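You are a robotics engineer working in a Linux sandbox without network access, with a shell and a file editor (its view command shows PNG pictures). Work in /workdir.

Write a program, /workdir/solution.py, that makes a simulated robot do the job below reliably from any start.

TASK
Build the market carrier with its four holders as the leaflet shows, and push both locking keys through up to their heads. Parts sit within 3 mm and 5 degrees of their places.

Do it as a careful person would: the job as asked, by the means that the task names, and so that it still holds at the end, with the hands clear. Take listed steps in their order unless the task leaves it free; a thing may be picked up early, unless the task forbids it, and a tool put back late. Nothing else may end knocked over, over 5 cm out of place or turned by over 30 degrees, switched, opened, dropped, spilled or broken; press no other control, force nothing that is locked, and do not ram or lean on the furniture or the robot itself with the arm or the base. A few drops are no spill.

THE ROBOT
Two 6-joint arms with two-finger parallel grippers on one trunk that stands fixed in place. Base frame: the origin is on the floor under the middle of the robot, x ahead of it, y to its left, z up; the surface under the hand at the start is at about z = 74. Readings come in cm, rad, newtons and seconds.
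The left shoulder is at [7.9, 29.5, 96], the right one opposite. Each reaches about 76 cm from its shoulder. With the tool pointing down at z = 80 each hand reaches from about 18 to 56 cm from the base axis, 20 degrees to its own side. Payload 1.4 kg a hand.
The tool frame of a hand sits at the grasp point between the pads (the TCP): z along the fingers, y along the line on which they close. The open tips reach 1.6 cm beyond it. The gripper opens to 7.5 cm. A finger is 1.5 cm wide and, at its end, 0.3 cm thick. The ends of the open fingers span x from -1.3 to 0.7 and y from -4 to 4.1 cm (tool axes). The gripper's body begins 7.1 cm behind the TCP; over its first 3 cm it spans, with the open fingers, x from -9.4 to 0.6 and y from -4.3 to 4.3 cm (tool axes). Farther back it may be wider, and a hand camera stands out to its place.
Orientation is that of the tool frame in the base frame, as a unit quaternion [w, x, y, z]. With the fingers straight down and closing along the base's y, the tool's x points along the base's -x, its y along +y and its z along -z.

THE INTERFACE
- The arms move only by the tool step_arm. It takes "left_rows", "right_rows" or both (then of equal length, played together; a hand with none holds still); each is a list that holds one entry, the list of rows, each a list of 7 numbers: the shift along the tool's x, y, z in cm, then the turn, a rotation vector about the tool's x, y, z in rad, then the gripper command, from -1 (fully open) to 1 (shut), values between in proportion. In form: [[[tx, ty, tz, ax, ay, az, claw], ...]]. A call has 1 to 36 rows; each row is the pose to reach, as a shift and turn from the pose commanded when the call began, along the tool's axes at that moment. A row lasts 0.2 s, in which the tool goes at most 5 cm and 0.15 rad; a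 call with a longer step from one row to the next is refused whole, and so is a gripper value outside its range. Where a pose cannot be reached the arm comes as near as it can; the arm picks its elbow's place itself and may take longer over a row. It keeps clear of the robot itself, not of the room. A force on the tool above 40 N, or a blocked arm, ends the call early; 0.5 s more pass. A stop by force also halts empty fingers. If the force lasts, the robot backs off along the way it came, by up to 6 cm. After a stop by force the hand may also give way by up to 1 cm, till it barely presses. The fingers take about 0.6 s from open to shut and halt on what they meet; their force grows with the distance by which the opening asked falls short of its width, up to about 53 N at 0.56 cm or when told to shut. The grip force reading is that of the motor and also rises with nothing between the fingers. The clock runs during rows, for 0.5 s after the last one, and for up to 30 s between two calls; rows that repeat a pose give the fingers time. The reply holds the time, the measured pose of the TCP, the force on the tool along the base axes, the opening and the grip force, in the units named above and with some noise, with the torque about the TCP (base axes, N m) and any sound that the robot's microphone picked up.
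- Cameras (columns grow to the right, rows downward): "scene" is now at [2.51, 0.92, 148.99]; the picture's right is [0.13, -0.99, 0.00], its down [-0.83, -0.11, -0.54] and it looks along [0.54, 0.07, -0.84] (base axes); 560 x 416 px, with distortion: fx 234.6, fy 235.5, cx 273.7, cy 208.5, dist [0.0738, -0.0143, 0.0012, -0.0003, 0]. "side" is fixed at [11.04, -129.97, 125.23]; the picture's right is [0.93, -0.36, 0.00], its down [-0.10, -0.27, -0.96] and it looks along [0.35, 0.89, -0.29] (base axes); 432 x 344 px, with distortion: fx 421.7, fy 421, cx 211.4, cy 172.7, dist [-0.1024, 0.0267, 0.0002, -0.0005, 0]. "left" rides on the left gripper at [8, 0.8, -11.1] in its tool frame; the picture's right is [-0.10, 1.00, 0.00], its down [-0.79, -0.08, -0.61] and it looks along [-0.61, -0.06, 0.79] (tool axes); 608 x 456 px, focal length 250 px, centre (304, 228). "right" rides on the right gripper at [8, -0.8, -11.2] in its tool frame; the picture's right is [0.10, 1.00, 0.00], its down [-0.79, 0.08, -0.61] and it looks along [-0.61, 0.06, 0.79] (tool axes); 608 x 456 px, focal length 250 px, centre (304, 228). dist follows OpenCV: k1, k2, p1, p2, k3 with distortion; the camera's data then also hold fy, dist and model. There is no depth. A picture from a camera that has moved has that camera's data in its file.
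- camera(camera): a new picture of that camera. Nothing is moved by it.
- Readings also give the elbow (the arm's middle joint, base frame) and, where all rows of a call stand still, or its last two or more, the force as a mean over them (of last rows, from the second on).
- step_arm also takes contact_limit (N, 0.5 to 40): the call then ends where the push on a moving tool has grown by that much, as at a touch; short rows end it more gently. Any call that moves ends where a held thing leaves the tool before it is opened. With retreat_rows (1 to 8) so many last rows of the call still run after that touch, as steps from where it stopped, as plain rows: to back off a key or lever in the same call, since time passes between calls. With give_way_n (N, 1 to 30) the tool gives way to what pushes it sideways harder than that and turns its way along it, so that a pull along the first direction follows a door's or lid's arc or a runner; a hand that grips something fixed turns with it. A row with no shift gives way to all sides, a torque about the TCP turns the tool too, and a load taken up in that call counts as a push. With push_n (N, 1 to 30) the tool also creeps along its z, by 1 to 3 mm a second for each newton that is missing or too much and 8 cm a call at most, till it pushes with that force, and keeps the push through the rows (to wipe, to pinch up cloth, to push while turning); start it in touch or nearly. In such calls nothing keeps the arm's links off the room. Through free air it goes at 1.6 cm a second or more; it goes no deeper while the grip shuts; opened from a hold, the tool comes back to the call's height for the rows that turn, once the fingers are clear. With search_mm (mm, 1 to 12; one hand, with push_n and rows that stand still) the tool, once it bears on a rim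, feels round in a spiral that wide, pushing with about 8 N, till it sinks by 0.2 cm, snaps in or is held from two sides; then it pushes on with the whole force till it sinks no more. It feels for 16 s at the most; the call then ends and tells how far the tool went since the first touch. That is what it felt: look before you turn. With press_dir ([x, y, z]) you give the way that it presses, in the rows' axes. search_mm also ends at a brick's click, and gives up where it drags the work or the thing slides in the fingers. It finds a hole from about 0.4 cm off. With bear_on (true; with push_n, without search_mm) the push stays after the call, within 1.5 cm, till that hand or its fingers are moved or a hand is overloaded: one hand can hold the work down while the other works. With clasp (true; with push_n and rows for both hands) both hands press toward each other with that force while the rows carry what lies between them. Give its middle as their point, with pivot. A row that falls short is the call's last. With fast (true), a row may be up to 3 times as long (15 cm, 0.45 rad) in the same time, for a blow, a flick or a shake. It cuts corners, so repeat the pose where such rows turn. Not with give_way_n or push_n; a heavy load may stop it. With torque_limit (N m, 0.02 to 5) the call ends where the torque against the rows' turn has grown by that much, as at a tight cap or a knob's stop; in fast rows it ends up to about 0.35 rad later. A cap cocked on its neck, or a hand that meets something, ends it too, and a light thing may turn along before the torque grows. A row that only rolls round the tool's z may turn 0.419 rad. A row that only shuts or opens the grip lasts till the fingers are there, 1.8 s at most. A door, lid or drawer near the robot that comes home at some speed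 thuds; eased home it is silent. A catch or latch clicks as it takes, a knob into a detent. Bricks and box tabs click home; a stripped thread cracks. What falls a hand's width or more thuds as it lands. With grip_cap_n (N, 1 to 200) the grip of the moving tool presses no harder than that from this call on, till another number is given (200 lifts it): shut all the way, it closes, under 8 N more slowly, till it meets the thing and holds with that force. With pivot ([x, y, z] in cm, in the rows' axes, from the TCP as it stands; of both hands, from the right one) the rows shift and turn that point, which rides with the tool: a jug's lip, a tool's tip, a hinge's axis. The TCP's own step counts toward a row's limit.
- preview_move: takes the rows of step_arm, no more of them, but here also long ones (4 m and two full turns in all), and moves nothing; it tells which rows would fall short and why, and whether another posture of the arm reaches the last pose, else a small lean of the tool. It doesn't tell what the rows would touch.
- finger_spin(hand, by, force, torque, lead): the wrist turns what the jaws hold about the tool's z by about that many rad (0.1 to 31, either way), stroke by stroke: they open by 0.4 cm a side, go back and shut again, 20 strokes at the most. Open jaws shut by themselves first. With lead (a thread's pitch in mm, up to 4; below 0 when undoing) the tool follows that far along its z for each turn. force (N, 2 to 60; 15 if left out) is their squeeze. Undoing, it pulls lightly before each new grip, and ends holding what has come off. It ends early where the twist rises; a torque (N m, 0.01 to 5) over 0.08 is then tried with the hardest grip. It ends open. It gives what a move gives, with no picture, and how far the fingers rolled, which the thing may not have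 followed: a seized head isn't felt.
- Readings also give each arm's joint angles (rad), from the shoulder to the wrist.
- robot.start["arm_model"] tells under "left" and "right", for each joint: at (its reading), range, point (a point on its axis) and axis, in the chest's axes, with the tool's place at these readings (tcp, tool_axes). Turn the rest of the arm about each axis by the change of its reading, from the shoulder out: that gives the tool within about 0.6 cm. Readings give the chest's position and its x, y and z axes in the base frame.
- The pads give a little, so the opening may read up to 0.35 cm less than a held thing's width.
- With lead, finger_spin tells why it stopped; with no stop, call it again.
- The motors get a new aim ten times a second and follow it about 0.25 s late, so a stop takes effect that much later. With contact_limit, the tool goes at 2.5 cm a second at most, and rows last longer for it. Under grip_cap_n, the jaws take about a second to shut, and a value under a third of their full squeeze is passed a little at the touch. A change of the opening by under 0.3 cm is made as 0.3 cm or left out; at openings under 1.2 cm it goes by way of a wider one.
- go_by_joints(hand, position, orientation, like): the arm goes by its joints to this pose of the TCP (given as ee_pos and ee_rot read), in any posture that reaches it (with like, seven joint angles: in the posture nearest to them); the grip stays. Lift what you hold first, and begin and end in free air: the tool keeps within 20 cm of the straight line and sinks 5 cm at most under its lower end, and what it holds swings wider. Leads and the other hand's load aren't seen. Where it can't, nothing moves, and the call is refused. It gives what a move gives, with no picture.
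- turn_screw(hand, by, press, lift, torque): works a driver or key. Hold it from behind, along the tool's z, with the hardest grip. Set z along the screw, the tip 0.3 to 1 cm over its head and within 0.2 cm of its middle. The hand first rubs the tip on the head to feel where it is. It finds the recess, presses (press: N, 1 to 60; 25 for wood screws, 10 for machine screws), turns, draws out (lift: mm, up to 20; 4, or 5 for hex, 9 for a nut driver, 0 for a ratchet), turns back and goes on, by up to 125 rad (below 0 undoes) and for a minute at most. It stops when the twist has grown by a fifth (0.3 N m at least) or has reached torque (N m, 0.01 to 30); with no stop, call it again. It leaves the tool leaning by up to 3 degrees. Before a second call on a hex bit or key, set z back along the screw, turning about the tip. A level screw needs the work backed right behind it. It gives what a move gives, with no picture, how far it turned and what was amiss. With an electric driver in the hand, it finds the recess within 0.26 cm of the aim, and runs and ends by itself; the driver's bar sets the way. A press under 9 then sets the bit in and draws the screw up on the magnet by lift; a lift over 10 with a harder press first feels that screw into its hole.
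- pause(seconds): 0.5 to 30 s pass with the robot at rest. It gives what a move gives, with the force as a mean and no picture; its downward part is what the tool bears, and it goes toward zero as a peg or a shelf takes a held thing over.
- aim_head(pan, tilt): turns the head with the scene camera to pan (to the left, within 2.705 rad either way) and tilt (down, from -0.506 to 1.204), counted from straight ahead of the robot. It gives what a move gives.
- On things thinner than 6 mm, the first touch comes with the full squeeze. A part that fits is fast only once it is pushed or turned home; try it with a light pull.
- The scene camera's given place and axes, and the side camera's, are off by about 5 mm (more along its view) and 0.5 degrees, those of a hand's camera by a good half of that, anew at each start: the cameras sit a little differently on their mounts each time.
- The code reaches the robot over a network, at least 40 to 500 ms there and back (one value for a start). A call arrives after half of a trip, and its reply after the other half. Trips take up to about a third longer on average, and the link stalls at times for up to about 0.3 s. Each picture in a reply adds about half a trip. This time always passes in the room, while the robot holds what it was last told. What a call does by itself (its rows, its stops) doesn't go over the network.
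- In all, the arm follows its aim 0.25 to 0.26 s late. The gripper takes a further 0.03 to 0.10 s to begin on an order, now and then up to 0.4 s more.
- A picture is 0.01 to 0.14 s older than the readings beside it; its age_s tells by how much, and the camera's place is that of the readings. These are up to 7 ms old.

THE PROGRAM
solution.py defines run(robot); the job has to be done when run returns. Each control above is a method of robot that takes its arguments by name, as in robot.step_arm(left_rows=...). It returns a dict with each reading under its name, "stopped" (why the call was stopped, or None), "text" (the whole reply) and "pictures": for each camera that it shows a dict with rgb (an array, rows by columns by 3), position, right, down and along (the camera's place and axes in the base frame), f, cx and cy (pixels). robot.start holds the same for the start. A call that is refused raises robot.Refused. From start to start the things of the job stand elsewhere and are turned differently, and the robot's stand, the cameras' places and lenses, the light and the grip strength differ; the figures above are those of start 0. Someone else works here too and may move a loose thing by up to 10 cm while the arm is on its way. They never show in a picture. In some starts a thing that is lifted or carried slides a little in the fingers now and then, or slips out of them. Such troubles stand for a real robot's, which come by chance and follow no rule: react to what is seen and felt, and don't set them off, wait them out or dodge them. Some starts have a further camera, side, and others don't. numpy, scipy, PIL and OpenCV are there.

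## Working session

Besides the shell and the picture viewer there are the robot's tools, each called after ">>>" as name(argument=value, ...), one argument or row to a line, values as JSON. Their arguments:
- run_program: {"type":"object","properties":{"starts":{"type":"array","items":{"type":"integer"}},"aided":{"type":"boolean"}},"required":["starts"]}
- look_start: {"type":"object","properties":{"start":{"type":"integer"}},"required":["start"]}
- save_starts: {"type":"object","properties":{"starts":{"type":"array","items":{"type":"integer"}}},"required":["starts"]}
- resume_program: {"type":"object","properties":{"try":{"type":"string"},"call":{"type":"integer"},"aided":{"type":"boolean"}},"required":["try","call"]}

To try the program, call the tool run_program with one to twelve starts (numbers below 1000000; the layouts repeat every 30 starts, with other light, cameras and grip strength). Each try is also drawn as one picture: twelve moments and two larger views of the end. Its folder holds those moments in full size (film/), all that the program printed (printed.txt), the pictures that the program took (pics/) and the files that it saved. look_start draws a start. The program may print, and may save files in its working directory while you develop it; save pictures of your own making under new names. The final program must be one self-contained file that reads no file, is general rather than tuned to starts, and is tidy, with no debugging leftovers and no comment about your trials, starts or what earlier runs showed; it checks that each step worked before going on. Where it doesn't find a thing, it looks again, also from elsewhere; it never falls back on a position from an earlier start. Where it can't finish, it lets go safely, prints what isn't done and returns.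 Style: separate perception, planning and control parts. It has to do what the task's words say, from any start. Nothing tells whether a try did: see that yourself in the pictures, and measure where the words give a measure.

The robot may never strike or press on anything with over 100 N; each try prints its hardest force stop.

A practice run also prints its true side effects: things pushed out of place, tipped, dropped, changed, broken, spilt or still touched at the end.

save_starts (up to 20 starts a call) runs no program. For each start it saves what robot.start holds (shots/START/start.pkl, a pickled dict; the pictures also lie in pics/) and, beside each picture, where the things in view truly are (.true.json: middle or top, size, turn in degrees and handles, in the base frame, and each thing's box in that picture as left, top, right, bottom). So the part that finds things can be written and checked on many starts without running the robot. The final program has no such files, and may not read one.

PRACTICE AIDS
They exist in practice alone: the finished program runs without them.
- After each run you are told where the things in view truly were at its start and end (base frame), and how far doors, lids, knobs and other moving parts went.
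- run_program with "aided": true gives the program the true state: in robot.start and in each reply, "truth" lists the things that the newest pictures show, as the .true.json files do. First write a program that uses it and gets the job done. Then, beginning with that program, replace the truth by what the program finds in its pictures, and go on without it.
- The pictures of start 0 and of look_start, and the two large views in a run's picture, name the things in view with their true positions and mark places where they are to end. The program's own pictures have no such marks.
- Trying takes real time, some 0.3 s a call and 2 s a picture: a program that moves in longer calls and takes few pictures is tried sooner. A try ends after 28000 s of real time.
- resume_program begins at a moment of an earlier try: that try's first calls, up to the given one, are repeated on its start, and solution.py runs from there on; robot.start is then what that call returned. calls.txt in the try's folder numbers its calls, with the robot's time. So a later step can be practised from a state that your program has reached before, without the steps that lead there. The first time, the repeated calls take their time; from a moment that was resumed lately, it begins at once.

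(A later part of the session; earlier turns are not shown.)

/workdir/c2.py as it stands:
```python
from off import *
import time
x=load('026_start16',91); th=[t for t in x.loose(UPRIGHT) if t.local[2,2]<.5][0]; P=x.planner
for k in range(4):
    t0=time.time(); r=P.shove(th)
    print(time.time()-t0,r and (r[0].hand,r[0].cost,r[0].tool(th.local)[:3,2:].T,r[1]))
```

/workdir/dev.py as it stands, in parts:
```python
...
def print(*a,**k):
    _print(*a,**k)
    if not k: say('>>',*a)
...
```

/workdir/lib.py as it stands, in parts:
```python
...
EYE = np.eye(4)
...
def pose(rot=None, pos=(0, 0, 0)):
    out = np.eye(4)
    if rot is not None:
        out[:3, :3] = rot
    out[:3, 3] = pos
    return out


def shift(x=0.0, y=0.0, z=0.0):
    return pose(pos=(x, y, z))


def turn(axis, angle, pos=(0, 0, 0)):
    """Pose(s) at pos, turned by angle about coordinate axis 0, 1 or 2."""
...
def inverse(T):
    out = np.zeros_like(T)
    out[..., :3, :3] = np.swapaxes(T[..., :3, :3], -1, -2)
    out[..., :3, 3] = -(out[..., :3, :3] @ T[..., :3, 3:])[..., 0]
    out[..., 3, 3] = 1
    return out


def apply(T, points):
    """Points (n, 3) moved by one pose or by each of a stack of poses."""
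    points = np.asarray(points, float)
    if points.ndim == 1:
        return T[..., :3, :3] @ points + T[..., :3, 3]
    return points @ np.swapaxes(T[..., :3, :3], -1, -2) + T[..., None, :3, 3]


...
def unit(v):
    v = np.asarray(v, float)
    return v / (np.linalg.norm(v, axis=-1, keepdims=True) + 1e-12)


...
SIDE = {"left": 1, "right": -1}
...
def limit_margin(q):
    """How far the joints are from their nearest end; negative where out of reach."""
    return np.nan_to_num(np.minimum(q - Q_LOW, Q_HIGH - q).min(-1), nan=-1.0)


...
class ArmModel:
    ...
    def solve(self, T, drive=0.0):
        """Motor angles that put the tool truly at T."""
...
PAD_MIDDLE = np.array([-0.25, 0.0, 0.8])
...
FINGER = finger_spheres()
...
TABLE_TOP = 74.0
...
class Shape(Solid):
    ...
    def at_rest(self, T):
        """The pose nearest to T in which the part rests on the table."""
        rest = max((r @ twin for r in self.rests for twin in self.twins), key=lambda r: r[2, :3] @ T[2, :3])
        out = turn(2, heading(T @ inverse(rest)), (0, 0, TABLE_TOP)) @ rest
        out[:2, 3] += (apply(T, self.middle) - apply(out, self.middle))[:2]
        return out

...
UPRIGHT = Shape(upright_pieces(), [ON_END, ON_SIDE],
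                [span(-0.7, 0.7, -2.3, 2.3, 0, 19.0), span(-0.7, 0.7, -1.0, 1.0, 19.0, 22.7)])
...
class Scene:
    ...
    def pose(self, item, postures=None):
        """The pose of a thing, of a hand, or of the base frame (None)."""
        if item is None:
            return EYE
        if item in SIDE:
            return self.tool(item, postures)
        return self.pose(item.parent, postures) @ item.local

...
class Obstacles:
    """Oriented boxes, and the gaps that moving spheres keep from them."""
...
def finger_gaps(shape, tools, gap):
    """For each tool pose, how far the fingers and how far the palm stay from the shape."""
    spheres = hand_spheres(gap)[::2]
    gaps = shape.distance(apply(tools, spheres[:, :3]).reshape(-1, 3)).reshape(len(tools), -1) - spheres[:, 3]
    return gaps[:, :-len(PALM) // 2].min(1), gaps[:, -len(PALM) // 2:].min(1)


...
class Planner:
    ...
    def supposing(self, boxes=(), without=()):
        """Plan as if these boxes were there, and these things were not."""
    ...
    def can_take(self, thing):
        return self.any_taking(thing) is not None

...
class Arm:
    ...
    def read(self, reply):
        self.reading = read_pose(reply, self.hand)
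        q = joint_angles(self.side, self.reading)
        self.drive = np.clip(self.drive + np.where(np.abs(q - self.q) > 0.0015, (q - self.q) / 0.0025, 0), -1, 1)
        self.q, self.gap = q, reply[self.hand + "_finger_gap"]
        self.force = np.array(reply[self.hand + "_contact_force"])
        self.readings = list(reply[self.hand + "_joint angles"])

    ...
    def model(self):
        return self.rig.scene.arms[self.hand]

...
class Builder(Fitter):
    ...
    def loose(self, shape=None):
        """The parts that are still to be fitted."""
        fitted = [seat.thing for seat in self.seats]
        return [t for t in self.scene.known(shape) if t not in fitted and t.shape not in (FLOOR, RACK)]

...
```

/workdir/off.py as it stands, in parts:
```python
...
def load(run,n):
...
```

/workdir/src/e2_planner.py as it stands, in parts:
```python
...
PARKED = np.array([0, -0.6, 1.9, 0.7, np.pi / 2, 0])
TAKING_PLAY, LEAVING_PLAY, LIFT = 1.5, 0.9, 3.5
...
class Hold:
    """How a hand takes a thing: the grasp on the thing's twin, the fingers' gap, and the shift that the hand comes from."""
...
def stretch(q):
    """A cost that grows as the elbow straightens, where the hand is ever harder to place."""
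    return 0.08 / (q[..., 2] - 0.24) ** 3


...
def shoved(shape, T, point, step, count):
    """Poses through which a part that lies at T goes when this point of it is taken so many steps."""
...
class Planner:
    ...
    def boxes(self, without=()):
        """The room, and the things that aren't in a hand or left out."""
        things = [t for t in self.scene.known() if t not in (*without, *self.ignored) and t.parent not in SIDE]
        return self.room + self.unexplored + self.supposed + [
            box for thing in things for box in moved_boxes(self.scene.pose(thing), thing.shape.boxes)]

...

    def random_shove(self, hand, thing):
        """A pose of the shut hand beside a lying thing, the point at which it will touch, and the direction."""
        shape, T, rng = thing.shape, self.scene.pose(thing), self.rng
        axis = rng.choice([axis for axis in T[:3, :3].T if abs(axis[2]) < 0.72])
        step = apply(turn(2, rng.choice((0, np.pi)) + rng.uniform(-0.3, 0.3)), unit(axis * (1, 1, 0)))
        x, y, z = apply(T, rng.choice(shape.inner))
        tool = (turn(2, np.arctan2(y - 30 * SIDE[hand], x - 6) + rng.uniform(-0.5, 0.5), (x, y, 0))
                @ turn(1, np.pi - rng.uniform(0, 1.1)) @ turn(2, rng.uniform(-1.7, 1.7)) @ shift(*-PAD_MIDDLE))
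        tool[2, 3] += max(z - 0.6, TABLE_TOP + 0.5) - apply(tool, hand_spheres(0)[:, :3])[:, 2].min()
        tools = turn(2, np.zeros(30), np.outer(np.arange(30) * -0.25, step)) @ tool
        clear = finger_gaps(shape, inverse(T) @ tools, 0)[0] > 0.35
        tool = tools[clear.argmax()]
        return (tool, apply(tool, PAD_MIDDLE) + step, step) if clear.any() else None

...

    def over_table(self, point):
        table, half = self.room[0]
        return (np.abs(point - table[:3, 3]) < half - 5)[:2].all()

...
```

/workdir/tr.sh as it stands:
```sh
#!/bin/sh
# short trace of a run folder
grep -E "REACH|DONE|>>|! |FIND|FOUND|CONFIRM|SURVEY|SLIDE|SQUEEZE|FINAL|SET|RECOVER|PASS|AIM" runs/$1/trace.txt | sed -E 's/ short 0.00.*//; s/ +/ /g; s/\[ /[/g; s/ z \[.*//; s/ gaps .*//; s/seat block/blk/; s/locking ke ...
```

```bash
cd /workdir && ls runs/026_start16*/pics | tr '\n' ' ' | cut -c1-1500; ./tr.sh 026_start16 150 | tail -30; cat src/e1_grasps.py
```

```text
000_left.json 000_left.png 000_right.json 000_right.png 000_scene.json 000_scene.png 000_side.json 000_side.png 007_scene.json 007_scene.png 009_left.json 009_left.png 012_left.json 012_left.png 015_left.json 015_left.png 017_left.json 017_left.png 020_left.json 020_left.png 022_left.json 022_left.png 025_left.json 025_left.png 027_left.json 027_left.png 031_right.json 031_right.png 034_right.json 034_right.png 037_right.json 037_right.png 039_right.json 039_right.png 042_right.json 042_right.png 044_right.json 044_right.png 047_right.json 047_right.png 050_right.json 050_right.png 055_right.json 055_right.png 059_right.json 059_right.png 061_right.json 061_right.png 064_right.json 064_right.png 066_scene.json 066_scene.png 068_right.json 068_right.png 069_scene.json 069_scene.png 071_right.json 071_right.png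 072_scene.json 072_scene.png 077_right.json 077_right.png 080_right.json 080_right.png 081_scene.json 081_scene.png 083_right.json 083_right.png 084_scene.json 084_scene.png 094_right.json 094_right.png 096_scene.json 096_scene.png 098_left.json 098_left.png 099_scene.json 099_scene.png 101_left.json 101_left.png 102_scene.json 102_scene.png 103_scene.json 103_scene.png 106_left.json 106_left.png 109_scene.json 109_scene.png 110_scene.json 110_scene.png 112_left.json 112_left.png 113_scene.json 113_scene.png 115_left.json 115_left.png 116_scene.json 116_scene.png 121_left.json 121_left.png 124_left.json 124_left.png 125_scene.json 125_scene.png 127_left.json 127_left.png

 CONFIRM? upright [66.7 -3.5 74.7] up [1. 0. 0.]
 CONFIRMED True [66.3, -3.7, 74.7] -62.0 90 [74.0, 75.4]
SURVEY #49 missing [] off [] least seen [(4, 'block'), (5, 'block')]
#49 handle bar [34.1 6.3 76.1] right c1.36 w3.4 [0. 0. 1.4] SET [40.6 -43.5 74. ] up1
SLIDE [45. 4.1 74. ]
#77 carrier floor [42.5 0.9 76.5] left c0.31 w4.3 [-5.6 8.7 2. ]
FIND #85 carrier floor [51.1 5.9 74. ]
 FOUND [44.9 8.5 74. ] up1.0
>> Mishap: a thing was not where it had been
RECOVER #89
#91 blk [40.2 51.6 77. ] left c1.61 w5.3 [0. 0. 2.4] ok1
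#125 blk [33. 50.9 77.2] left c1.55 w5.3 [0. 0. 2.4] ok1
#163 blk [39. 40.3 77. ] left c1.62 w5.3 [0. 0. 2.4] ok1
#198 blk [38.3 28.8 77. ] left c1.79 w5.3 [0. 0. 2.4] ok1
#232 long [37.9 -16.3 79.1] right c3.91 w0.8 [-5. 0. 3.7] ok1
#279 long [40.4 -20.3 79.1] right c1.01 w0.8 [-3. 0. 3.7] ok1
#317 long [45.5 -24. 79.3] right c0.72 w0.8 [1.6 0. 3.7] ok1
#358 cross [41.7 -28.6 78.6] right c1.12 w0.7 [2.6 0. 3. ] ok2
#417 holder [52.3 47. 87.6] left c0.55 w0.7 [4.2 -0.7 13.2] ok1
#453 holder [47.7 31.8 87.8] left c0.52 w0.7 [4.2 0. 13.2] ok1
#490 holder [57.5 24.2 87.6] left c0.52 w0.7 [-4.2 0. 13.2] ok1
#528 holder [77.2 36.4 87.7] left c1.80 w0.7 [-4.3 -1.8 13.8] SET [48.7 44. 74. ] up1
 ! 544 stopped in row 11 (left hand): the held thing left the tool; the commanded pose is now the measured one {'stopped in row 11 (left hand)': 'the 
>> Mishap: the left arm was stopped
RECOVER #544
>> calls 544 t 901.5

# ======================================================================================
# Planning: ways to hold the parts
# ======================================================================================

X_AXIS, Y_AXIS = np.eye(3)[:2]


def rolled(point, direction):
    """Tool poses all round a pinch with this point between the pads and this closing direction."""
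    y = unit(direction)
    x = unit(np.cross(y, X_AXIS if abs(y[2]) > 0.9 else UP))
    return pose(np.c_[x, y, np.cross(x, y)], point) @ turn(1, np.arange(24) * np.pi / 12) @ shift(*-PAD_MIDDLE)


def finger_gaps(shape, tools, gap):
    """For each tool pose, how far the fingers and how far the palm stay from the shape."""
    spheres = hand_spheres(gap)[::2]
    gaps = shape.distance(apply(tools, spheres[:, :3]).reshape(-1, 3)).reshape(len(tools), -1) - spheres[:, 3]
    return gaps[:, :-len(PALM) // 2].min(1), gaps[:, -len(PALM) // 2:].min(1)


def pinched(shape, pinches):
    """Yields (tool, width, cost) for pinches given as (point between the pads, closing direction, width, cost)."""
    for (point, direction, width, cost), way in itertools.product(pinches, (-1, 1)):
        tools = rolled(point, way * direction)
        fingers, palm = finger_gaps(shape, tools, width + 0.3)
        yield from ((tool, width, cost) for tool in tools[(fingers > 0.05) & (palm > 0.8)])


@functools.cache
def over_shaft(middle, width):
    """Tool poses in a key's frame that close along it, as low as its shaft can still pass under a finger."""
    shaft, out = Solid([cuboid((0, 6), both(0.4), (0, 0.8)), cuboid(both(9), both(1.7), (-1.6, 0.1))]), []
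    for tool in np.vstack([rolled((middle, 0, 1.4), way * X_AXIS) for way in (-1, 1)]):
        raised = turn(2, np.zeros(30), np.outer(np.arange(30) * 0.04, UP)) @ tool
        fingers, palm = finger_gaps(shaft, raised, width)
        clear = (fingers > 0.3) & (palm > 0.8)
        if clear.any() and tool[2, 2] < -0.1:
            out.append(raised[clear.argmax()])
    return np.array(out)


def through_window():
    """Tool poses in a holder's frame with one finger in its window and the other round its corner."""
    for (i, j), way in itertools.product(CORNERS, (-1, 1)):
        tools = rolled((i * 2.6, j * 3.2, 8.5), way * X_AXIS)
        yield from tools[j * tools[:, 1, 2] < -0.8]


def shallow(shape, entries):
    """Those of the grasps that would reach into the table under the fallen part, drawn up till they don't.

    On a flat part they are also drawn up as far as they still hold, since it may lie tilted.
    """
    out = {}
    for rest, twin, (tool, width, cost) in itertools.product(shape.rests[1:], shape.twins, entries):
        T, top = rest @ twin @ tool, apply(rest, shape.corners)[:, 2].max()
        if abs(T[2, 1]) < 0.1 and T[2, 2] < -0.4 and top > 0.6:
            tips = (apply(T, FINGER[:, :3])[:, 2] - FINGER[:, 3]).min()
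            for height in (0.2, top - 0.65)[:1 + (1 < top < 2)]:
                tool = inverse(rest @ twin) @ shift(z=height - tips) @ T
                if height > tips:
                    out.setdefault(tuple(tool.round(2).ravel()), (tool, width, cost + 1 + 3 * height - tips))
    return list(out.values())


class Grasps:
    """Tool poses in a part's frame, with the width that the fingers meet and a cost for each."""

    def __init__(self, entries):
        self.poses, self.widths, self.costs = map(np.array, zip(*entries))


def holder_pinches():
    """On one wall at its top or bottom edge, or round the foot near one end."""
    out = []
    spots = [(along, 13.2) for along in (-1.8, -0.7, 0, 0.7, 1.8)] + [(-1.8, 13.8), (1.8, 13.8), (0, 2.6)]
    for axis, side, (along, z) in itertools.product((0, 1), (-1, 1), spots):
        point, normal = np.array([along, along, z]), np.array([0, 0, -(0.081, 0.061)[axis]])
        point[axis], normal[axis] = side * (holder_half(z)[axis] - 0.355), side
        out.append((point, normal, 0.71, 0.15 * along ** 2 + min(abs(z - 13.2), 1)))
    return out + [((x, 0, z), Y_AXIS, 2 * holder_half(z)[1], 2) for x in (-2.8, 2.8) for z in (3, 5)]


@functools.cache
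def grasps(shape):
    entries = list(pinched(shape, {
        FLOOR: [((i * SEAT_U, j * 8.67, 2.0), Y_AXIS, 4.26, 0) for i, j in CORNERS],
        BLOCK: [((0, 0, z), axis, width, cost + 2 * (z - 2.1)) for z in (2.1, 2.45)
                for axis, width, cost in ((Y_AXIS, 4.4, 0), (X_AXIS, 5.3, 0.1))] + [((0, 0, 1.6), UP, 3.2, 1)],
        LONG: [((k * x, 0, z), Y_AXIS, 0.75, 0.1 * x + cost) for k in (-1, 1) for x in (1.6, 3, 5, 7, 9)
               for z, cost in ((3.7, 0), (1.2, 0.5))] + [((x, 0, 2.4), UP, 4.8, 1) for x in (-7, -3, 3, 7)],
        CROSS: [((x, 0, z), Y_AXIS, 0.74, 0.1 * abs(x) + cost) for x in (-6.5, -4.5, -2.6, 2.6, 4.5, 6.5)
                for z, cost in ((3.0, 0), (1.0, 0.5))] + [((x, 0, 2.0), UP, 4.0, 1) for x in (-7, -3, 3, 7)],
        HOLDER: holder_pinches(),
        UPRIGHT: [((0, y, z), axis, width, 0.05 * abs(z - 13) + cost) for z in (6, 9, 12, 15, 17.8)
                  for y, axis, width, cost in ((0, Y_AXIS, 4.6, 0), (0, X_AXIS, 1.4, 0), (-1.2, X_AXIS, 1.4, 0.1),
                                               (1.2, X_AXIS, 1.4, 0.1))]
                 + [((0, 0, 20.6), Y_AXIS, 2.0, 0.6), ((0, 0, 20.0), X_AXIS, 1.4, 0.6)],
        BAR: [((x, 0, z), Y_AXIS, 3.4, 0.12 * abs(x) + z - 1.1) for x in np.arange(-8, 9, 2) for z in (1.1, 1.35)]
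             + [((x, 0, 0.8), UP, 1.6, 1) for x in (-8, -5, 5, 8)],
        KEY: [((x, 0, z), Y_AXIS, 1.6, z - 1.1) for x in (-1.0, -1.4) for z in (1.1, 1.4)]
             + [((-1.0, 0, 0.9), UP, 1.8, 1), ((1.6, 0, 0.4), Y_AXIS, 0.8, 1.5), ((1.6, 0, 0.4), UP, 0.8, 1.5),
                ((0.45, 0, 0.9), X_AXIS, 4.8, 1.5)],
        CARD: [((x, 0, z), Y_AXIS, 0.2, 0.2 * abs(x) + 0.2 * (z - 2.8)) for x in (-1.8, 0, 1.8) for z in (2.8, 3.9)]
              + [((0, 0, 2.5), UP, 5.0, 2), ((0, 0, 2.5), X_AXIS, 6.0, 2)],
    }[shape]))
    if shape is KEY:
        entries += [(tool, 1.95, 0.3) for tool in over_shaft(-0.975, 1.95)]
    if shape is HOLDER:
        entries += [(tool, 3.15, 3) for tool in through_window()]
    return Grasps(entries + shallow(shape, entries))
```

```bash
cd /workdir && cp runs/026_start16*/film.png v/film16.png && python3 -c "
import cv2
im=cv2.imread('v/film16.png'); print(im.shape)"
```

```text
(1000, 1280, 3)
```

View /workdir/v/film16.png

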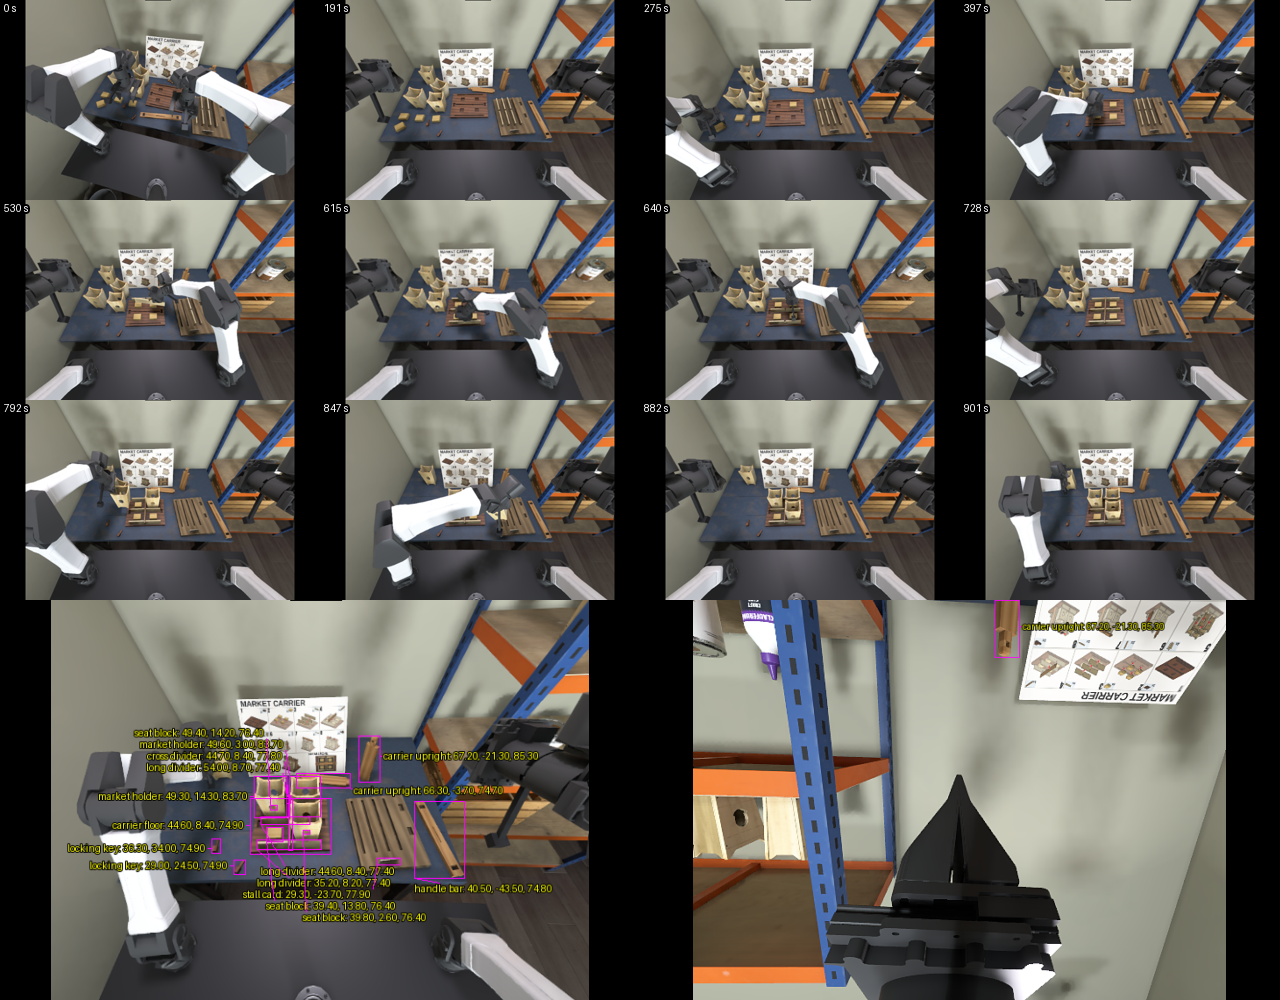

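```bash
cd /workdir && cat src/b_arm.py src/e0_collision.py && grep -n "LEAFLET" src/c1_kit.py
```

```text
# ======================================================================================
# The arm's model
# ======================================================================================

SIDE = {"left": 1, "right": -1}
OTHER = {"left": "right", "right": "left"}
Q_LOW = np.array([-2.583, -1.536, 0.40, -1.536, 0.035, -2.059])
Q_HIGH = np.array([3.019, 2.059, 3.054, 1.536, 3.107, 2.059])
FULL_GAP = 7.5


def link_poses(side, q):
    """Nominal poses of upper arm, forearm, wrist and tool for joint angles (..., 6)."""
    q = np.asarray(q, float)
    upper = turn(2, -side * q[..., 0], (6, 30 * side, 96)) @ turn(1, q[..., 1], (2, 0, 0))
    fore = upper @ turn(1, q[..., 2], (0, 0, 26.4))
    wrist = fore @ turn(1, q[..., 3], (-6, 0, 24.5))
    tool = (wrist @ turn(0, -side * (q[..., 4] - np.pi / 2), (0, 0, 7.4))
            @ turn(2, -side * q[..., 5]) @ shift(4.4, 0, 16.65))
    return upper, fore, wrist, tool


def joint_angles(side, T):
    """Nominal joint angles for tool poses (..., 4, 4); NaN where out of reach."""
    w = apply(T, (-4.4, 0, -16.65)) - (6, 30 * side, 96)
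    azimuth = np.arctan2(w[..., 1], w[..., 0])
    local = turn(2, -azimuth) @ T
    pitch = (np.arctan2(local[..., 0, 2], local[..., 2, 2]) + 0.5) % (2 * np.pi) - 0.5
    swing = np.arcsin(np.clip(-local[..., 1, 2], -1, 1))
    out = np.hypot(w[..., 0], w[..., 1]) - 2 - 7.4 * np.sin(pitch)
    up = w[..., 2] - 7.4 * np.cos(pitch)
    a, b, crank = 26.4, np.hypot(24.5, 6), np.arctan2(6, 24.5)
    cosine = (out ** 2 + up ** 2 - a * a - b * b) / (2 * a * b)
    bend = np.arccos(np.where(np.abs(cosine) <= 1.03, np.clip(cosine, -1, 1), np.nan))
    shoulder = np.arctan2(out, up) - np.arctan2(b * np.sin(bend), a + b * np.cos(bend))
    rest = turn(0, -swing) @ turn(1, -pitch) @ local
    roll = np.arctan2(rest[..., 1, 0], rest[..., 0, 0])
    return np.stack([-side * azimuth, shoulder, bend + crank, pitch - shoulder - bend - crank,
                     np.pi / 2 - side * swing, -side * roll], -1)


def limit_margin(q):
    """How far the joints are from their nearest end; negative where out of reach."""
    return np.nan_to_num(np.minimum(q - Q_LOW, Q_HIGH - q).min(-1), nan=-1.0)


LEVERS = np.array([55.0, 55.0, 45.0, 28.0, 22.0, 14.0])


def travel(a, b):
    """About how far (cm) the hand's outermost points go between two postures."""
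    return np.linalg.norm((np.asarray(b) - a) * LEVERS, axis=-1)


def gravity_torques(q):
    """Approximate torques (N m) that the arm's weight puts on its joints."""
    pitch = q[..., 1] + q[..., 2] + q[..., 3]
    swing = q[..., 4] - np.pi / 2
    wrist = (0.95 + 0.45 * np.cos(swing)) * np.sin(pitch)
    elbow = wrist + 4.6 * np.sin(q[..., 1] + q[..., 2] - 0.27)
    shoulder = elbow + 8.0 * np.sin(q[..., 1])
    zero = np.zeros_like(pitch)
    return np.stack([zero, shoulder, elbow, wrist, 0.45 * np.sin(swing) * np.cos(pitch), zero], -1)


def joint_twists(side, q):
    """The tool's nominal motion in the base frame (rows) for each joint (columns)."""
    upper, fore, wrist, tool = link_poses(side, q)
    foot, centre = np.broadcast_to(shift(6, 30 * side), upper.shape), wrist @ shift(z=7.4)
    points = np.stack([T[..., :3, 3] for T in (foot, upper, fore, wrist, centre, centre)], -1)
    axes = np.stack([-side * foot[..., :3, 2], *[upper[..., :3, 1]] * 3, -side * wrist[..., :3, 0], -side * tool[..., :3, 2]], -1)
    return np.concatenate([np.cross(points, axes, axis=-2), axes], -2)


class ArmModel:
    """Where an arm truly is for given motor angles.

    The errors are a shift and turn of the whole arm, the joints' zeros, their sag under load,
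    their play, the camera's seat on the hand, and a small rest that drifts with the posture.
    The first acts through the joints, by MOST_BEND at the most, and so fades near full stretch.
    Perception estimates them as the work goes on.
    """

    WHOLE, ZERO, SAG, PLAY, SEAT, DRIFT = (slice(i, i + 6) for i in range(0, 36, 6))
    MOST_BEND = 0.11
    SPREAD = np.r_[0.8, 0.7, 0.5, 0.012, 0.016, 0.018,
                   0.015, 0.015, 0.015, 0.035, 0.035, 0.06,
                   1e-6, 0.002, 0.002, 0.012, 0.015, 1e-6,
                   [0.001] * 6,
                   0.25, 0.25, 0.25, 0.004, 0.004, 0.004,
                   0.0014, 0.0012, 0.0014, 0.0016, 0.0016, 0.0018]

    def __init__(self, hand, camera_seat):
        self.side = SIDE[hand]
        self.nominal_seat = camera_seat
        self.to_base = adjoint(shift(6, 30 * self.side, 90))
        self.errors = np.zeros(36)
        self.errors[self.PLAY] = (-0.002, -0.001, 0, 0, 0, 0)

    def bend(self, q, drive, errors):
        """True less motor angles; drive is the side, -1 to 1, on which each joint's play is taken up."""
        twists = joint_twists(self.side, np.clip(np.nan_to_num(q), Q_LOW, Q_HIGH))
        motion = np.broadcast_arrays(errors[..., self.WHOLE] @ self.to_base.T, q)[0]
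        whole = np.linalg.solve(twists, motion[..., None])[..., 0]
        whole /= (1 + ((whole / self.MOST_BEND) ** 20).max(-1, keepdims=True)) ** 0.05
        whole[..., 0] += self.side * errors[..., 5]
        return (whole + errors[..., self.ZERO] + errors[..., self.DRIFT] + errors[..., self.PLAY] * drive
                + errors[..., self.SAG] * gravity_torques(q))

    def seat(self):
        """The camera's pose in the tool frame."""
        return self.nominal_seat @ from_vector(self.errors[self.SEAT])

    def links(self, q, drive=0.0):
        return link_poses(self.side, q + self.bend(q, drive, self.errors))

    def tool(self, q, drive=0.0):
        return self.links(q, drive)[3]

    def solve(self, T, drive=0.0):
        """Motor angles that put the tool truly at T."""
        true = joint_angles(self.side, T)
        q, near = true.copy(), limit_margin(true) > -0.25
        drive = np.broadcast_to(drive, q.shape)[near]
        for _ in range(4):
            q[near] = true[near] - self.bend(q[near], drive, self.errors)
        return q

    def twists(self, q):
        """The tool's motion in the base frame (rows) for each joint's (columns)."""
        return to_vector(self.tool(q + 1e-5 * np.eye(6)) @ inverse(self.tool(q))).T * 1e5

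    def sensitivity(self, q, drive):
        """The tool's motion in the base frame (rows) for each of the errors (columns)."""
        bends = self.bend(q, drive, self.errors + 1e-5 * np.eye(37, 36))
        return joint_twists(self.side, q + bends[36]) @ (bends[:36] - bends[36]).T * 1e5


PAD_MIDDLE = np.array([-0.25, 0.0, 0.8])

# A finger's outline: at each z of the tool, the x of its back edge and its thickness.
FINGER_OUTLINE = np.array([(1.42, -0.9, 0.36), (1.0, -1.1, 0.42), (0.5, -1.35, 0.5),
                           (-0.1, -1.7, 0.66), (-0.9, -2.2, 0.9), (-1.9, -2.8, 1.3),
                           (-3.1, -3.8, 1.8), (-4.5, -5.6, 2.3), (-6.1, -8.9, 2.6)])


def finger_spheres():
    """Spheres (x, y, z, radius) that fill the +y finger, with its pad at y = 0."""
    out = []
    for z, back, thick in FINGER_OUTLINE:
        radius = thick / 2
        first, last = 0.65 - radius, back + radius - 0.1
        for x in np.linspace(first, last, int((first - last) / max(1.3 * radius, 0.4)) + 2):
            out.append((x, radius, z, radius))
    return np.array(out)


FINGER = finger_spheres()
PALM = np.array([(x, y, -8.3, 1.7) for x in (-0.9, -3.2, -5.6, -7.9) for y in (-3.2, -1.1, 1.1, 3.2)]
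                + [(-4.4, 0, z, 3.3) for z in (-11.5, -14, -16.5)]
                + [(-7.3, y, -10.6, 1.7) for y in (-1.5, 1.5)]
                + [(x, 0, -12.0, 1.0) for x in (0, 1.6, 3.2, 4.8, 6.4)]
                + [(8.9, 0, -12.2, 2.4)])
LIMB_SPHERES = [np.array([(0, 0, z, 4.6) for z in (12, 17, 22)] + [(0, 0, 26.4, 5.6)]),
                np.array([(-6, 0, z, 3.7) for z in (2, 6, 10, 14, 18, 21)] + [(-6, 0, 24.5, 4.8)]),
                np.array([(0, 0, 7.4, 3.7), (-6.5, 0, 7.4, 4.2), (-4, 0, 3, 4.0)])]


def hand_spheres(gap):
    """Spheres of the hand in the tool frame, the fingers first."""
    finger = FINGER + (0, gap / 2, 0, 0)
    return np.vstack([finger, finger * (1, -1, 1, 1), PALM])


# ======================================================================================
# Planning: clearances and paths
# ======================================================================================

class Obstacles:
    """Oriented boxes, and the gaps that moving spheres keep from them."""

    def __init__(self, boxes):
        self.to_box = inverse(np.array([T for T, _ in boxes])).astype(np.float32)
        self.half = np.array([half for _, half in boxes], np.float32)

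    def gaps(self, T, spheres, reach=4.0):
        """Least gap, at most reach, of spheres that ride on each of the poses T (n, 4, 4)."""
        T, spheres = T.astype(np.float32), spheres.astype(np.float32)
        middle = (spheres[:, :3].min(0) + spheres[:, :3].max(0)) / 2
        extent = (np.linalg.norm(spheres[:, :3] - middle, axis=1) + spheres[:, 3]).max()
        local = np.abs(apply(self.to_box, apply(T, middle)))
        box, at = np.nonzero(np.linalg.norm(np.maximum(local - self.half[:, None], 0), axis=2) < extent + reach)
        out = np.full(len(T), reach)
        for i in range(0, len(box), 2000):
            b, a = box[i:i + 2000], at[i:i + 2000]
            rel = self.to_box[b] @ T[a]
            over = np.abs(rel[:, :3, :3] @ spheres[:, :3].T + rel[:, :3, 3:]) - self.half[b][:, :, None]
            gap = np.sqrt((np.maximum(over, 0) ** 2).sum(1)) + np.minimum(over.max(1), 0) - spheres[:, 3]
            np.minimum.at(out, a, gap.min(1))
        return out


def grown(spheres, by):
    return spheres + (0, 0, 0, by)


class Space:
    """The room that one arm has to move in, with its fingers' gap and what it carries."""

    PALM_MARGIN, LIMB_MARGIN, ROBOT_MARGIN = 0.4, 0.8, 0.5

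    def __init__(self, model, boxes, robot_boxes, gap, load=None):
        self.model = model
        self.things = Obstacles(boxes)
        self.robot = Obstacles(robot_boxes)
        hand = hand_spheres(gap)
        self.fingers = hand[:2 * len(FINGER)]
        self.fingers[self.fingers[:, 2] < -4, 3] += self.PALM_MARGIN / 2
        self.load = load

    def hand_gaps(self, tools, reach=4.0):
        """Gaps of the hand alone at tool poses (n, 4, 4)."""
        return np.minimum(self.things.gaps(tools, self.fingers, reach),
                          self.things.gaps(tools, grown(PALM, self.PALM_MARGIN), reach))

    def body_gaps(self, links, reach=4.0):
        """Gaps of the arm's limbs to the things, and of the whole arm to the robot."""
        gaps = [self.things.gaps(T, grown(s, self.LIMB_MARGIN), reach) for T, s in zip(links, LIMB_SPHERES)]
        outer = LIMB_SPHERES[1:] + [np.vstack([PALM, self.fingers[::4]])]
        gaps += [self.robot.gaps(T, grown(s, self.ROBOT_MARGIN), reach) for T, s in zip(links[1:], outer)]
        own_arm = Obstacles(LIMB_BOXES[0])
        gaps.append(own_arm.gaps(inverse(links[0]) @ links[3], grown(outer[-1], 0.5), reach))
        return np.min(gaps, 0)

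    def gaps(self, q, reach=4.0, with_load=True):
        """Least gap of arm, hand and load at motor angles (n, 6); negative where out of reach."""
        q = np.atleast_2d(q)
        out = np.full(len(q), -1.0)
        valid = limit_margin(q) > 0
        if valid.any():
            links = self.model.links(q[valid])
            gaps = [self.hand_gaps(links[3], reach), self.body_gaps(links, reach)]
            if with_load and self.load is not None:
                gaps += [self.things.gaps(links[3], self.load, reach), self.robot.gaps(links[3], self.load, reach)]
                gaps += [Obstacles(b).gaps(inverse(T) @ links[3], self.load, reach)
                         for T, b in zip(links[:2], LIMB_BOXES)]
            out[valid] = np.min(gaps, 0)
        return out


def between(a, b, step):
    return np.linspace(a, b, int(travel(a, b) / step) + 2)


def find_path(space, start, goal, rng, margin, tries=300):
    """Postures from start to goal joined by clear straight joint moves, or None.

    The gap asked for grows from what either end has up to the margin.
    """
    end_gaps = np.minimum(space.gaps(np.array([start, goal])), margin) - 0.15

    def clear_part(a, b):
        q = between(a, b, 1.6)
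        wanted = np.minimum(margin, np.minimum(end_gaps[0] + 0.12 * travel(start, q),
                                               end_gaps[1] + 0.12 * travel(goal, q)))
        bad = np.flatnonzero((space.gaps(q, margin + 0.1) < wanted) | (limit_margin(q) <= 0))
        bad = bad[bad > 0]
        return (q[bad[0] - 1], False) if len(bad) else (b, True)

    def grow(tree, target, limit):
        near = int(np.argmin(travel(np.array([q for q, _ in tree]), target)))
        origin = tree[near][0]
        aim = origin + (target - origin) * min(1.0, limit / max(travel(origin, target), 1e-6))
        reached, whole = clear_part(origin, aim)
        if whole or travel(origin, reached) > 1.0:
            tree.append((reached, near))
            return reached, whole
        return None, False

    def branch(tree):
        out, i = [], len(tree) - 1
        while i is not None:
            out.append(tree[i][0])
            i = tree[i][1]
        return out

    if clear_part(start, goal)[1]:
        return [start, goal]
    trees = [(start, None)], [(goal, None)]
    for tree, end in zip(trees, (start, goal)):
        above = space.model.solve(np.array([shift(z=height) for height in range(4, 24, 4)]) @ space.model.tool(end))
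        for q in above:
            if limit_margin(q) < 0.05 or not grow(tree, q, np.inf)[1]:
                break
    raised = np.array([0, -0.3, -0.1, -0.1, 0, 0])
    for n in range(tries):
        a, b = trees[n % 2], trees[1 - n % 2]
        middle = start + (goal - start) * rng.uniform(-0.1, 1.1) + raised
        target = np.clip(middle + rng.normal(size=6) * (0.25 + n / 300), Q_LOW + 0.05, Q_HIGH - 0.05)
        new, _ = grow(a, target, 22.0)
        if new is not None and grow(b, new, np.inf)[1]:
            path = branch(trees[0])[::-1] + branch(trees[1])[1:]
            break
    else:
        return None
    for _ in range(30):
        i, j = np.sort(rng.integers(0, len(path) - 1, 2))
        a = path[i] + (path[i + 1] - path[i]) * rng.uniform()
        b = path[j] + (path[j + 1] - path[j]) * rng.uniform()
        if j > i and clear_part(a, b)[1]:
            path = path[:i + 1] + [a, b] + path[j + 1:]
    short = [path[0]]
    while len(path) > 1:
        k = next((k for k in range(len(path) - 1, 1, -1) if clear_part(path[0], path[k])[1]), 1)
        path = path[k:]
        short.append(path[0])
    return short


162:LEAFLET = Shape([np.vstack([cuboid((x, x + 0.15), both(21.2), [z]) for x, z in ((0, 0.35), (15.1, 26.55))])],
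```

```bash
cd /workdir && cat src/c0_shape.py && sed -n '/^LEAFLET/,/^$/p' src/c1_kit.py | cut -c1-200
```

```text
# ======================================================================================
# The parts' shapes
# ======================================================================================

def both(half, middle=0.0):
    return middle - half, middle + half


def cuboid(x, y, z):
    return np.array(list(itertools.product(x, y, z)), float)


def frustum(low_half, low, high_half, high):
    return np.vstack([cuboid(both(low_half[0]), both(low_half[1]), [low]),
                      cuboid(both(high_half[0]), both(high_half[1]), [high])])


def carved(bounds, holes):
    """Cuboids that together make up a cuboid less the holes; all are given by their bounds."""
    pieces = [np.array(bounds, float)]
    for hole in np.array(holes, float):
        whole, pieces = pieces, []
        for piece in whole:
            if np.any(piece[:, 0] >= hole[:, 1]) or np.any(piece[:, 1] <= hole[:, 0]):
                pieces.append(piece)
                continue
            for axis, end in itertools.product((2, 1, 0), (0, 1)):
                if piece[axis, 0] < hole[axis, end] < piece[axis, 1]:
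                    pieces.append(piece.copy())
                    pieces[-1][axis, 1 - end] = piece[axis, end] = hole[axis, end]
    return [cuboid(*piece) for piece in pieces]


def faces(corners):
    """Planes (normal, offset) of the corners' convex hull, with the normals pointing out."""
    planes = ConvexHull(corners).equations
    same = np.abs(planes[:, None] - planes).max(2) < 1e-4
    return planes[same.argmax(1) == np.arange(len(planes))]


class Solid:
    """A body made of convex pieces, each given by its corners."""

    def __init__(self, pieces):
        self.pieces = pieces
        planes = [faces(corners) for corners in pieces]
        most = max(len(p) for p in planes)
        self.planes = np.array([np.resize(p, (most, 4)) for p in planes], np.float32)
        self.bounds = np.array([(corners.min(0), corners.max(0)) for corners in pieces])
        self.corners = np.vstack(pieces)
        self.low, self.high = self.corners.min(0), self.corners.max(0)
        self.middle = (self.low + self.high) / 2
        self.radius = np.linalg.norm(self.high - self.middle)

    def heights(self, points):
        return np.moveaxis(self.planes[..., :3] @ points.T.astype(np.float32), -1, 0) + self.planes[..., 3]

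    def distance(self, points):
        """About how far the points lie outside; negative inside."""
        beyond = np.maximum(self.bounds[:, 0] - points[:, None], points[:, None] - self.bounds[:, 1])
        from_bounds = np.linalg.norm(np.maximum(beyond, 0), axis=2) + np.minimum(beyond.max(2), 0)
        return np.maximum(self.heights(points).max(2), from_bounds).min(1)

    def entry(self, eye, points, margin=-0.01):
        """The share of each way from the eye to a point at which it enters the grown body, or inf."""
        rays = points - eye
        along = np.clip(rays @ (self.middle - eye) / (rays * rays).sum(1), 0, 1)
        near = np.linalg.norm(eye + along[:, None] * rays - self.middle, axis=1) < self.radius + 2 * abs(margin)
        out = np.full(len(points), np.inf)
        if near.any():
            first, last = self.heights(eye[None]) - margin, self.heights(points[near]) - margin
            rise = last - first
            crossing = -first / np.where(rise == 0, 1e-9, rise)
            enter = np.maximum(np.where(rise < 0, crossing, 0).max(2), 0)
            leave = np.minimum(np.where(rise >= 0, crossing, 1).min(2), 1)
            out[near] = np.where(enter < leave, enter, np.inf).min(1)
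        return out

    def creases(self, step):
        """Points along the body's edges, and the edges' directions there."""
        points, directions = [], []
        for corners in self.pieces:
            planes = faces(corners)
            on = np.abs(corners @ planes[:, :3].T + planes[:, 3]) < 1e-3
            for i, j in itertools.combinations(range(len(corners)), 2):
                length = np.linalg.norm(corners[j] - corners[i])
                if (on[i] & on[j]).sum() >= 2 and length > 0.25:
                    count = int(length / step) + 1
                    t = 0.5 + (np.arange(count) + 0.5 - count / 2) / count * (length - 0.15) / length
                    points.append(corners[i] + t[:, None] * (corners[j] - corners[i]))
                    directions.append(np.tile((corners[j] - corners[i]) / length, (count, 1)))
        points, directions = np.vstack(points), np.vstack(directions)
        across = unit(np.cross(directions, (0.31, 0.53, 0.79)))
        filled = np.mean([self.distance(points + 0.02 * (np.cos(a) * across + np.sin(a) * np.cross(directions, across))) < 0
                          for a in np.arange(36) * np.pi / 18], 0)
        keep = (np.abs(filled - 0.5) > 0.06) & (filled < 0.92)
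        return points[keep], directions[keep]
LEAFLET = Shape([np.vstack([cuboid((x, x + 0.15), both(21.2), [z]) for x, z in ((0, 0.35), (15.1, 26.55))])],
                boxes=[(turn(1, 0.523, (7.9, 0, 13.3)), np.array([1.0, 22.0, 16.0])), span(5, 19, -22, 22, 0, 9)])
```

```bash
cd /workdir && cat edit.py && cat > ed17.py <<'E'
from edit import sub, between
s=open('src/e2_planner.py').read()
a=s.index("    def random_shove(self"); b=s.index("    def over_table(self")
new='''    def beside(self, space, thing, step):
        """Poses of the shut hand in this space that would touch a lying thing within such a step."""
        count, shape, T, rng = 300, thing.shape, self.scene.pose(thing), self.rng
        points = apply(T, rng.choice(shape.inner, count))
        headings = np.arctan2(points[:, 1] - 30 * space.model.side, points[:, 0] - 6) + rng.uniform(-0.6, 0.6, count)
        tools = (turn(2, headings, points) @ turn(1, np.pi - rng.uniform(0, 1.1, count))
                 @ turn(2, rng.uniform(-1.7, 1.7, count)) @ shift(*-PAD_MIDDLE))
        tools[:, 2, 3] += np.clip(points[:, 2] - 0.6, TABLE_TOP + 0.55, TABLE_TOP + 3) - apply(tools, FINGER[:, :3])[..., 2].min(1)
        tools = tools[limit_margin(space.model.solve(tools)) > 0.1]
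        touching = np.ones(len(tools), bool)
        while touching.any():
            tools[touching, :3, 3] -= 0.3 * step
            touching[touching] = finger_gaps(shape, inverse(T) @ tools[touching], 0)[0] < 0.35
        return tools[space.gaps(space.model.solve(tools), 1.5) > 0.2]

    def shove(self, thing):
        """A hold beside a lying thing, and the way along which that shoves it to where it can be taken; or None."""
        shape, T, found = thing.shape, self.scene.pose(thing), []
        others = Obstacles(self.boxes([thing])[1:])
        steps = [apply(turn(2, back + askew), unit(axis * (1, 1, 0)))
                 for axis in T[:3, :3].T if abs(axis[2]) < 0.72 for back in (0, np.pi) for askew in (-0.3, 0, 0.3)]
        for hand, step in itertools.product(SIDE, steps):
            space = self.space(hand, 0, [thing], PARKED)
            for tool, count in itertools.product(self.beside(space, thing, step)[:8], (4, 8, 12)):
                q = space.model.solve(np.array([shift(z=LIFT), *(shift(*k * step) for k in range(count + 2))]) @ tool)
                poses = shoved(shape, T, apply(tool, PAD_MIDDLE) + step, step, count)
                room, gaps = space.gaps(q, 1.5).min(), others.gaps(poses, shape.spheres)
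                if room > 0.2 and gaps.min() > min(gaps[0], 0.5) - 0.3 and self.over_table(apply(poses[-1], shape.middle)):
                    taking = min(self.taking(taker, thing, shape.at_rest(poses[-1])).min() for taker in SIDE)
                    cost = 2 * taking + 0.3 / room + 0.12 / limit_margin(q).min() + stretch(q).max()
                    if cost < np.inf:
                        found.append((Hold(thing, hand, EYE, inverse(T) @ tool, 0, 0, cost, shift(z=LIFT)), (count + 0.5) * step))
        return min(found, key=lambda item: item[0].cost, default=None)

'''
open('src/e2_planner.py','w').write(s[:a]+new+s[b:])
E
python3 ed17.py && python3 c2.py
```

```text
def sub(p,*pairs):
    p='/workdir/src/'+p if not p.startswith('/') else p; s=open(p).read()
    for a,b in pairs:
        assert a in s,(p,a)
        s=s.replace(a,b)
    open(p,'w').write(s)
def between(p,a,b,new):
    p='/workdir/src/'+p if not p.startswith('/') else p; s=open(p).read(); i=s.index(a); j=s.index(b,i) if b else len(s)
    open(p,'w').write(s[:i]+new+s[j:])
4.098635911941528 None
3.944242000579834 None
4.526155471801758 None
3.7978854179382324 None
```

```bash
cd /workdir && cat > c3.py <<'E'
from off import *
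import time,collections
x=load('026_start16',91); thing=[t for t in x.loose(UPRIGHT) if t.local[2,2]<.5][0]; self=P=x.planner
other=[t for t in x.loose(UPRIGHT) if t is not thing]
for without in ([],other):
  with P.supposing(without=without):
    print('without',without, 'can take',P.can_take(thing))
    shape, T, found = thing.shape, self.scene.pose(thing), []
    others = Obstacles(self.boxes([thing])[1:])
    steps = [apply(turn(2, back + askew), unit(axis * (1, 1, 0)))
             for axis in T[:3, :3].T if abs(axis[2]) < 0.72 for back in (0, np.pi) for askew in (-0.3, 0, 0.3)]
    for hand, step in itertools.product(SIDE, steps):
        space = self.space(hand, 0, [thing], PARKED)
        tools=self.beside(space, thing, step)
        if len(tools): print(hand,step,len(tools))
        for tool, count in itertools.product(tools[:2], (4, 8)):
            q = space.model.solve(np.array([shift(z=LIFT), *(shift(*k * step) for k in range(count + 2))]) @ tool)
            poses = shoved(shape, T, apply(tool, PAD_MIDDLE) + step, step, count)
            room, gaps = space.gaps(q, 1.5), others.gaps(poses, shape.spheres)
            if step[0]<-.5: print('   ',count,tool[:3,3],tool[:3,2],room,gaps,apply(poses[-1],shape.middle),poses[-1][:3,2],min(self.taking(taker, thing, shape.at_rest(poses[-1])).min() for taker in SIDE))
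E
python3 c3.py
```

```text
without [] can take False
left [ 0.91 -0.42  0.  ] 9
left [ 0.99 -0.13  0.  ] 12
left [0.99 0.17 0.  ] 14
left [0.42 0.91 0.  ] 7
left [-0.13 -0.99  0.  ] 5
left [ 0.17 -0.99  0.  ] 7
right [ 0.91 -0.42  0.  ] 25
right [ 0.99 -0.13  0.  ] 28
right [0.99 0.17 0.  ] 28
right [-0.91  0.42  0.  ] 4
    4 [ 68.52 -14.18  75.84] [ 0.66  0.07 -0.75] [1.5  0.37 0.37 0.37 0.37 0.33 0.37] [-0.64 -0.71 -0.79 -1.06 -1.13] [65.7  -1.83 74.69] [0.39 0.92 0.  ] inf
    8 [ 68.52 -14.18  75.84] [ 0.66  0.07 -0.75] [1.5  0.37 0.37 0.37 0.37 0.33 0.37 0.37 0.37 0.3  0.23] [-0.64 -0.71 -0.79 -1.06 -1.13 -1.1  -1.01 -1.05 -1.14] [64.88 -0.9  74.69] [0.64 0.77 0.  ] inf
    4 [ 68.01 -16.08  75.69] [ 0.59  0.54 -0.6 ] [ 0.28  0.29  0.37  0.28 -0.36 -1.15 -1.44] [-0.64 -0.74 -0.89 -1.12 -1.07] [65.97 -2.05 74.69] [0.38 0.93 0.  ] inf
    8 [ 68.01 -16.08  75.69] [ 0.59  0.54 -0.6 ] [ 0.28  0.29  0.37  0.28 -0.36 -1.15 -1.44 -1.64 -2.15 -2.28 -1.77] [-0.64 -0.74 -0.89 -1.12 -1.07 -1.05 -1.14 -1.13 -1.04] [65.32 -1.36 74.69] [0.61 0.79 0.  ] inf
right [-0.99  0.13  0.  ] 3
    4 [ 68.46 -15.22  75.86] [ 0.57  0.23 -0.79] [1.41 0.37 0.37 0.37 0.37 0.37 0.05] [-0.64 -0.75 -0.91 -1.12 -1.1 ] [65.83 -3.12 74.69] [0.4  0.92 0.  ] inf
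    8 [ 68.46 -15.22  75.86] [ 0.57  0.23 -0.79] [ 1.41  0.37  0.37  0.37  0.37  0.37  0.05 -0.76 -1.12 -1.16 -1.16] [-0.64 -0.75 -0.91 -1.12 -1.1  -1.05 -1.08 -1.09 -1.06] [64.82 -3.54 74.69] [0.64 0.77 0.  ] inf
    4 [ 68.15 -15.15  75.94] [ 0.53  0.19 -0.83] [1.07 0.37 0.37 0.37 0.37 0.37 0.37] [-0.64 -0.75 -0.92 -1.13 -1.11] [65.83 -3.21 74.69] [0.4  0.92 0.  ] inf
    8 [ 68.15 -15.15  75.94] [ 0.53  0.19 -0.83] [ 1.07  0.37  0.37  0.37  0.37  0.37  0.37 -0.15 -0.43 -0.43 -0.41] [-0.64 -0.75 -0.92 -1.13 -1.11 -1.06 -1.07 -1.11 -1.02] [64.77 -3.7  74.69] [0.64 0.77 0.  ] inf
right [0.42 0.91 0.  ] 10
right [0.13 0.99 0.  ] 10
right [-0.17  0.99  0.  ] 8
right [ 0.17 -0.99  0.  ] 17
without [<lib.Thing object at 0x7f3c6de4ae40>] can take False
left [ 0.91 -0.42  0.  ] 11
left [ 0.99 -0.13  0.  ] 8
left [0.99 0.17 0.  ] 8
left [0.42 0.91 0.  ] 2
left [-0.42 -0.91  0.  ] 1
left [-0.13 -0.99  0.  ] 6
left [ 0.17 -0.99  0.  ] 3
right [ 0.91 -0.42  0.  ] 28
right [ 0.99 -0.13  0.  ] 19
right [0.99 0.17 0.  ] 16
right [-0.91  0.42  0.  ] 5
    4 [ 68.02 -14.87  75.9 ] [ 0.64 -0.09 -0.76] [1.5  0.32 0.32 0.32 0.32 0.32 0.32] [-0.64 -0.73 -0.86 -1.1  -1.02] [65.9  -1.96 74.69] [0.38 0.93 0.  ] inf
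    8 [ 68.02 -14.87  75.9 ] [ 0.64 -0.09 -0.76] [1.5  0.32 0.32 0.32 0.32 0.32 0.32 0.32 0.32 0.32 0.32] [-0.64 -0.73 -0.86 -1.1  -1.02 -0.99 -1.14 -1.11 -1.09] [65.21 -1.17 74.69] [0.62 0.79 0.  ] inf
    4 [ 68.95 -12.32  75.92] [ 0.61  0.26 -0.75] [ 1.5   0.22  0.37 -0.09 -0.75 -1.06 -0.89] [-0.64 -0.66 -0.69 -0.86 -1.07] [65.28 -1.66 74.69] [0.4  0.92 0.  ] inf
    8 [ 68.95 -12.32  75.92] [ 0.61  0.26 -0.75] [ 1.5   0.22  0.37 -0.09 -0.75 -1.06 -0.89 -1.33 -1.7  -1.91 -1.92] [-0.64 -0.66 -0.69 -0.86 -1.07 -0.99 -1.1  -1.1  -1.11] [64.13 -0.47 74.69] [0.66 0.75 0.  ] inf
right [-0.99  0.13  0.  ] 3
    4 [ 68.51 -13.24  75.87] [ 0.63 -0.03 -0.78] [1.5  0.27 0.27 0.27 0.27 0.27 0.27] [-0.64 -0.73 -0.87 -1.06 -1.07] [65.63 -3.01 74.69] [0.42 0.91 0.  ] inf
    8 [ 68.51 -13.24  75.87] [ 0.63 -0.03 -0.78] [1.5  0.27 0.27 0.27 0.27 0.27 0.27 0.27 0.27 0.14 0.07] [-0.64 -0.73 -0.87 -1.06 -1.07 -1.04 -1.04 -1.13 -1.08] [64.46 -3.32 74.69] [0.67 0.75 0.  ] inf
    4 [ 68.76 -15.18  75.87] [ 0.55  0.12 -0.83] [1.5  0.37 0.37 0.37 0.37 0.37 0.37] [-0.64 -0.74 -0.9  -1.11 -1.08] [65.83 -3.04 74.69] [0.4  0.92 0.  ] inf
    8 [ 68.76 -15.18  75.87] [ 0.55  0.12 -0.83] [ 1.5   0.37  0.37  0.37  0.37  0.37  0.37 -0.23 -0.76 -0.82 -0.78] [-0.64 -0.74 -0.9  -1.11 -1.08 -1.04 -1.08 -1.07 -1.09] [64.86 -3.38 74.69] [0.64 0.77 0.  ] inf
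right [-0.99 -0.17  0.  ] 1
    4 [ 68.34 -14.54  75.82] [ 0.64  0.44 -0.63] [ 1.5   0.37  0.02 -0.65 -1.26 -2.23 -2.56] [-0.64 -0.75 -0.92 -1.11 -1.06] [65.78 -4.31 74.69] [0.41 0.91 0.  ] inf
    8 [ 68.34 -14.54  75.82] [ 0.64  0.44 -0.63] [ 1.5   0.37  0.02 -0.65 -1.26 -2.23 -2.56 -2.5  -2.44 -2.38 -2.31] [-0.64 -0.75 -0.92 -1.11 -1.06 -1.08 -1.09 -1.02 -1.14] [64.48 -5.81 74.69] [0.63 0.78 0.  ] 1.2074791692885085
right [0.42 0.91 0.  ] 12
right [0.13 0.99 0.  ] 8
right [-0.17  0.99  0.  ] 26
right [-0.13 -0.99  0.  ] 1
right [ 0.17 -0.99  0.  ] 23
```

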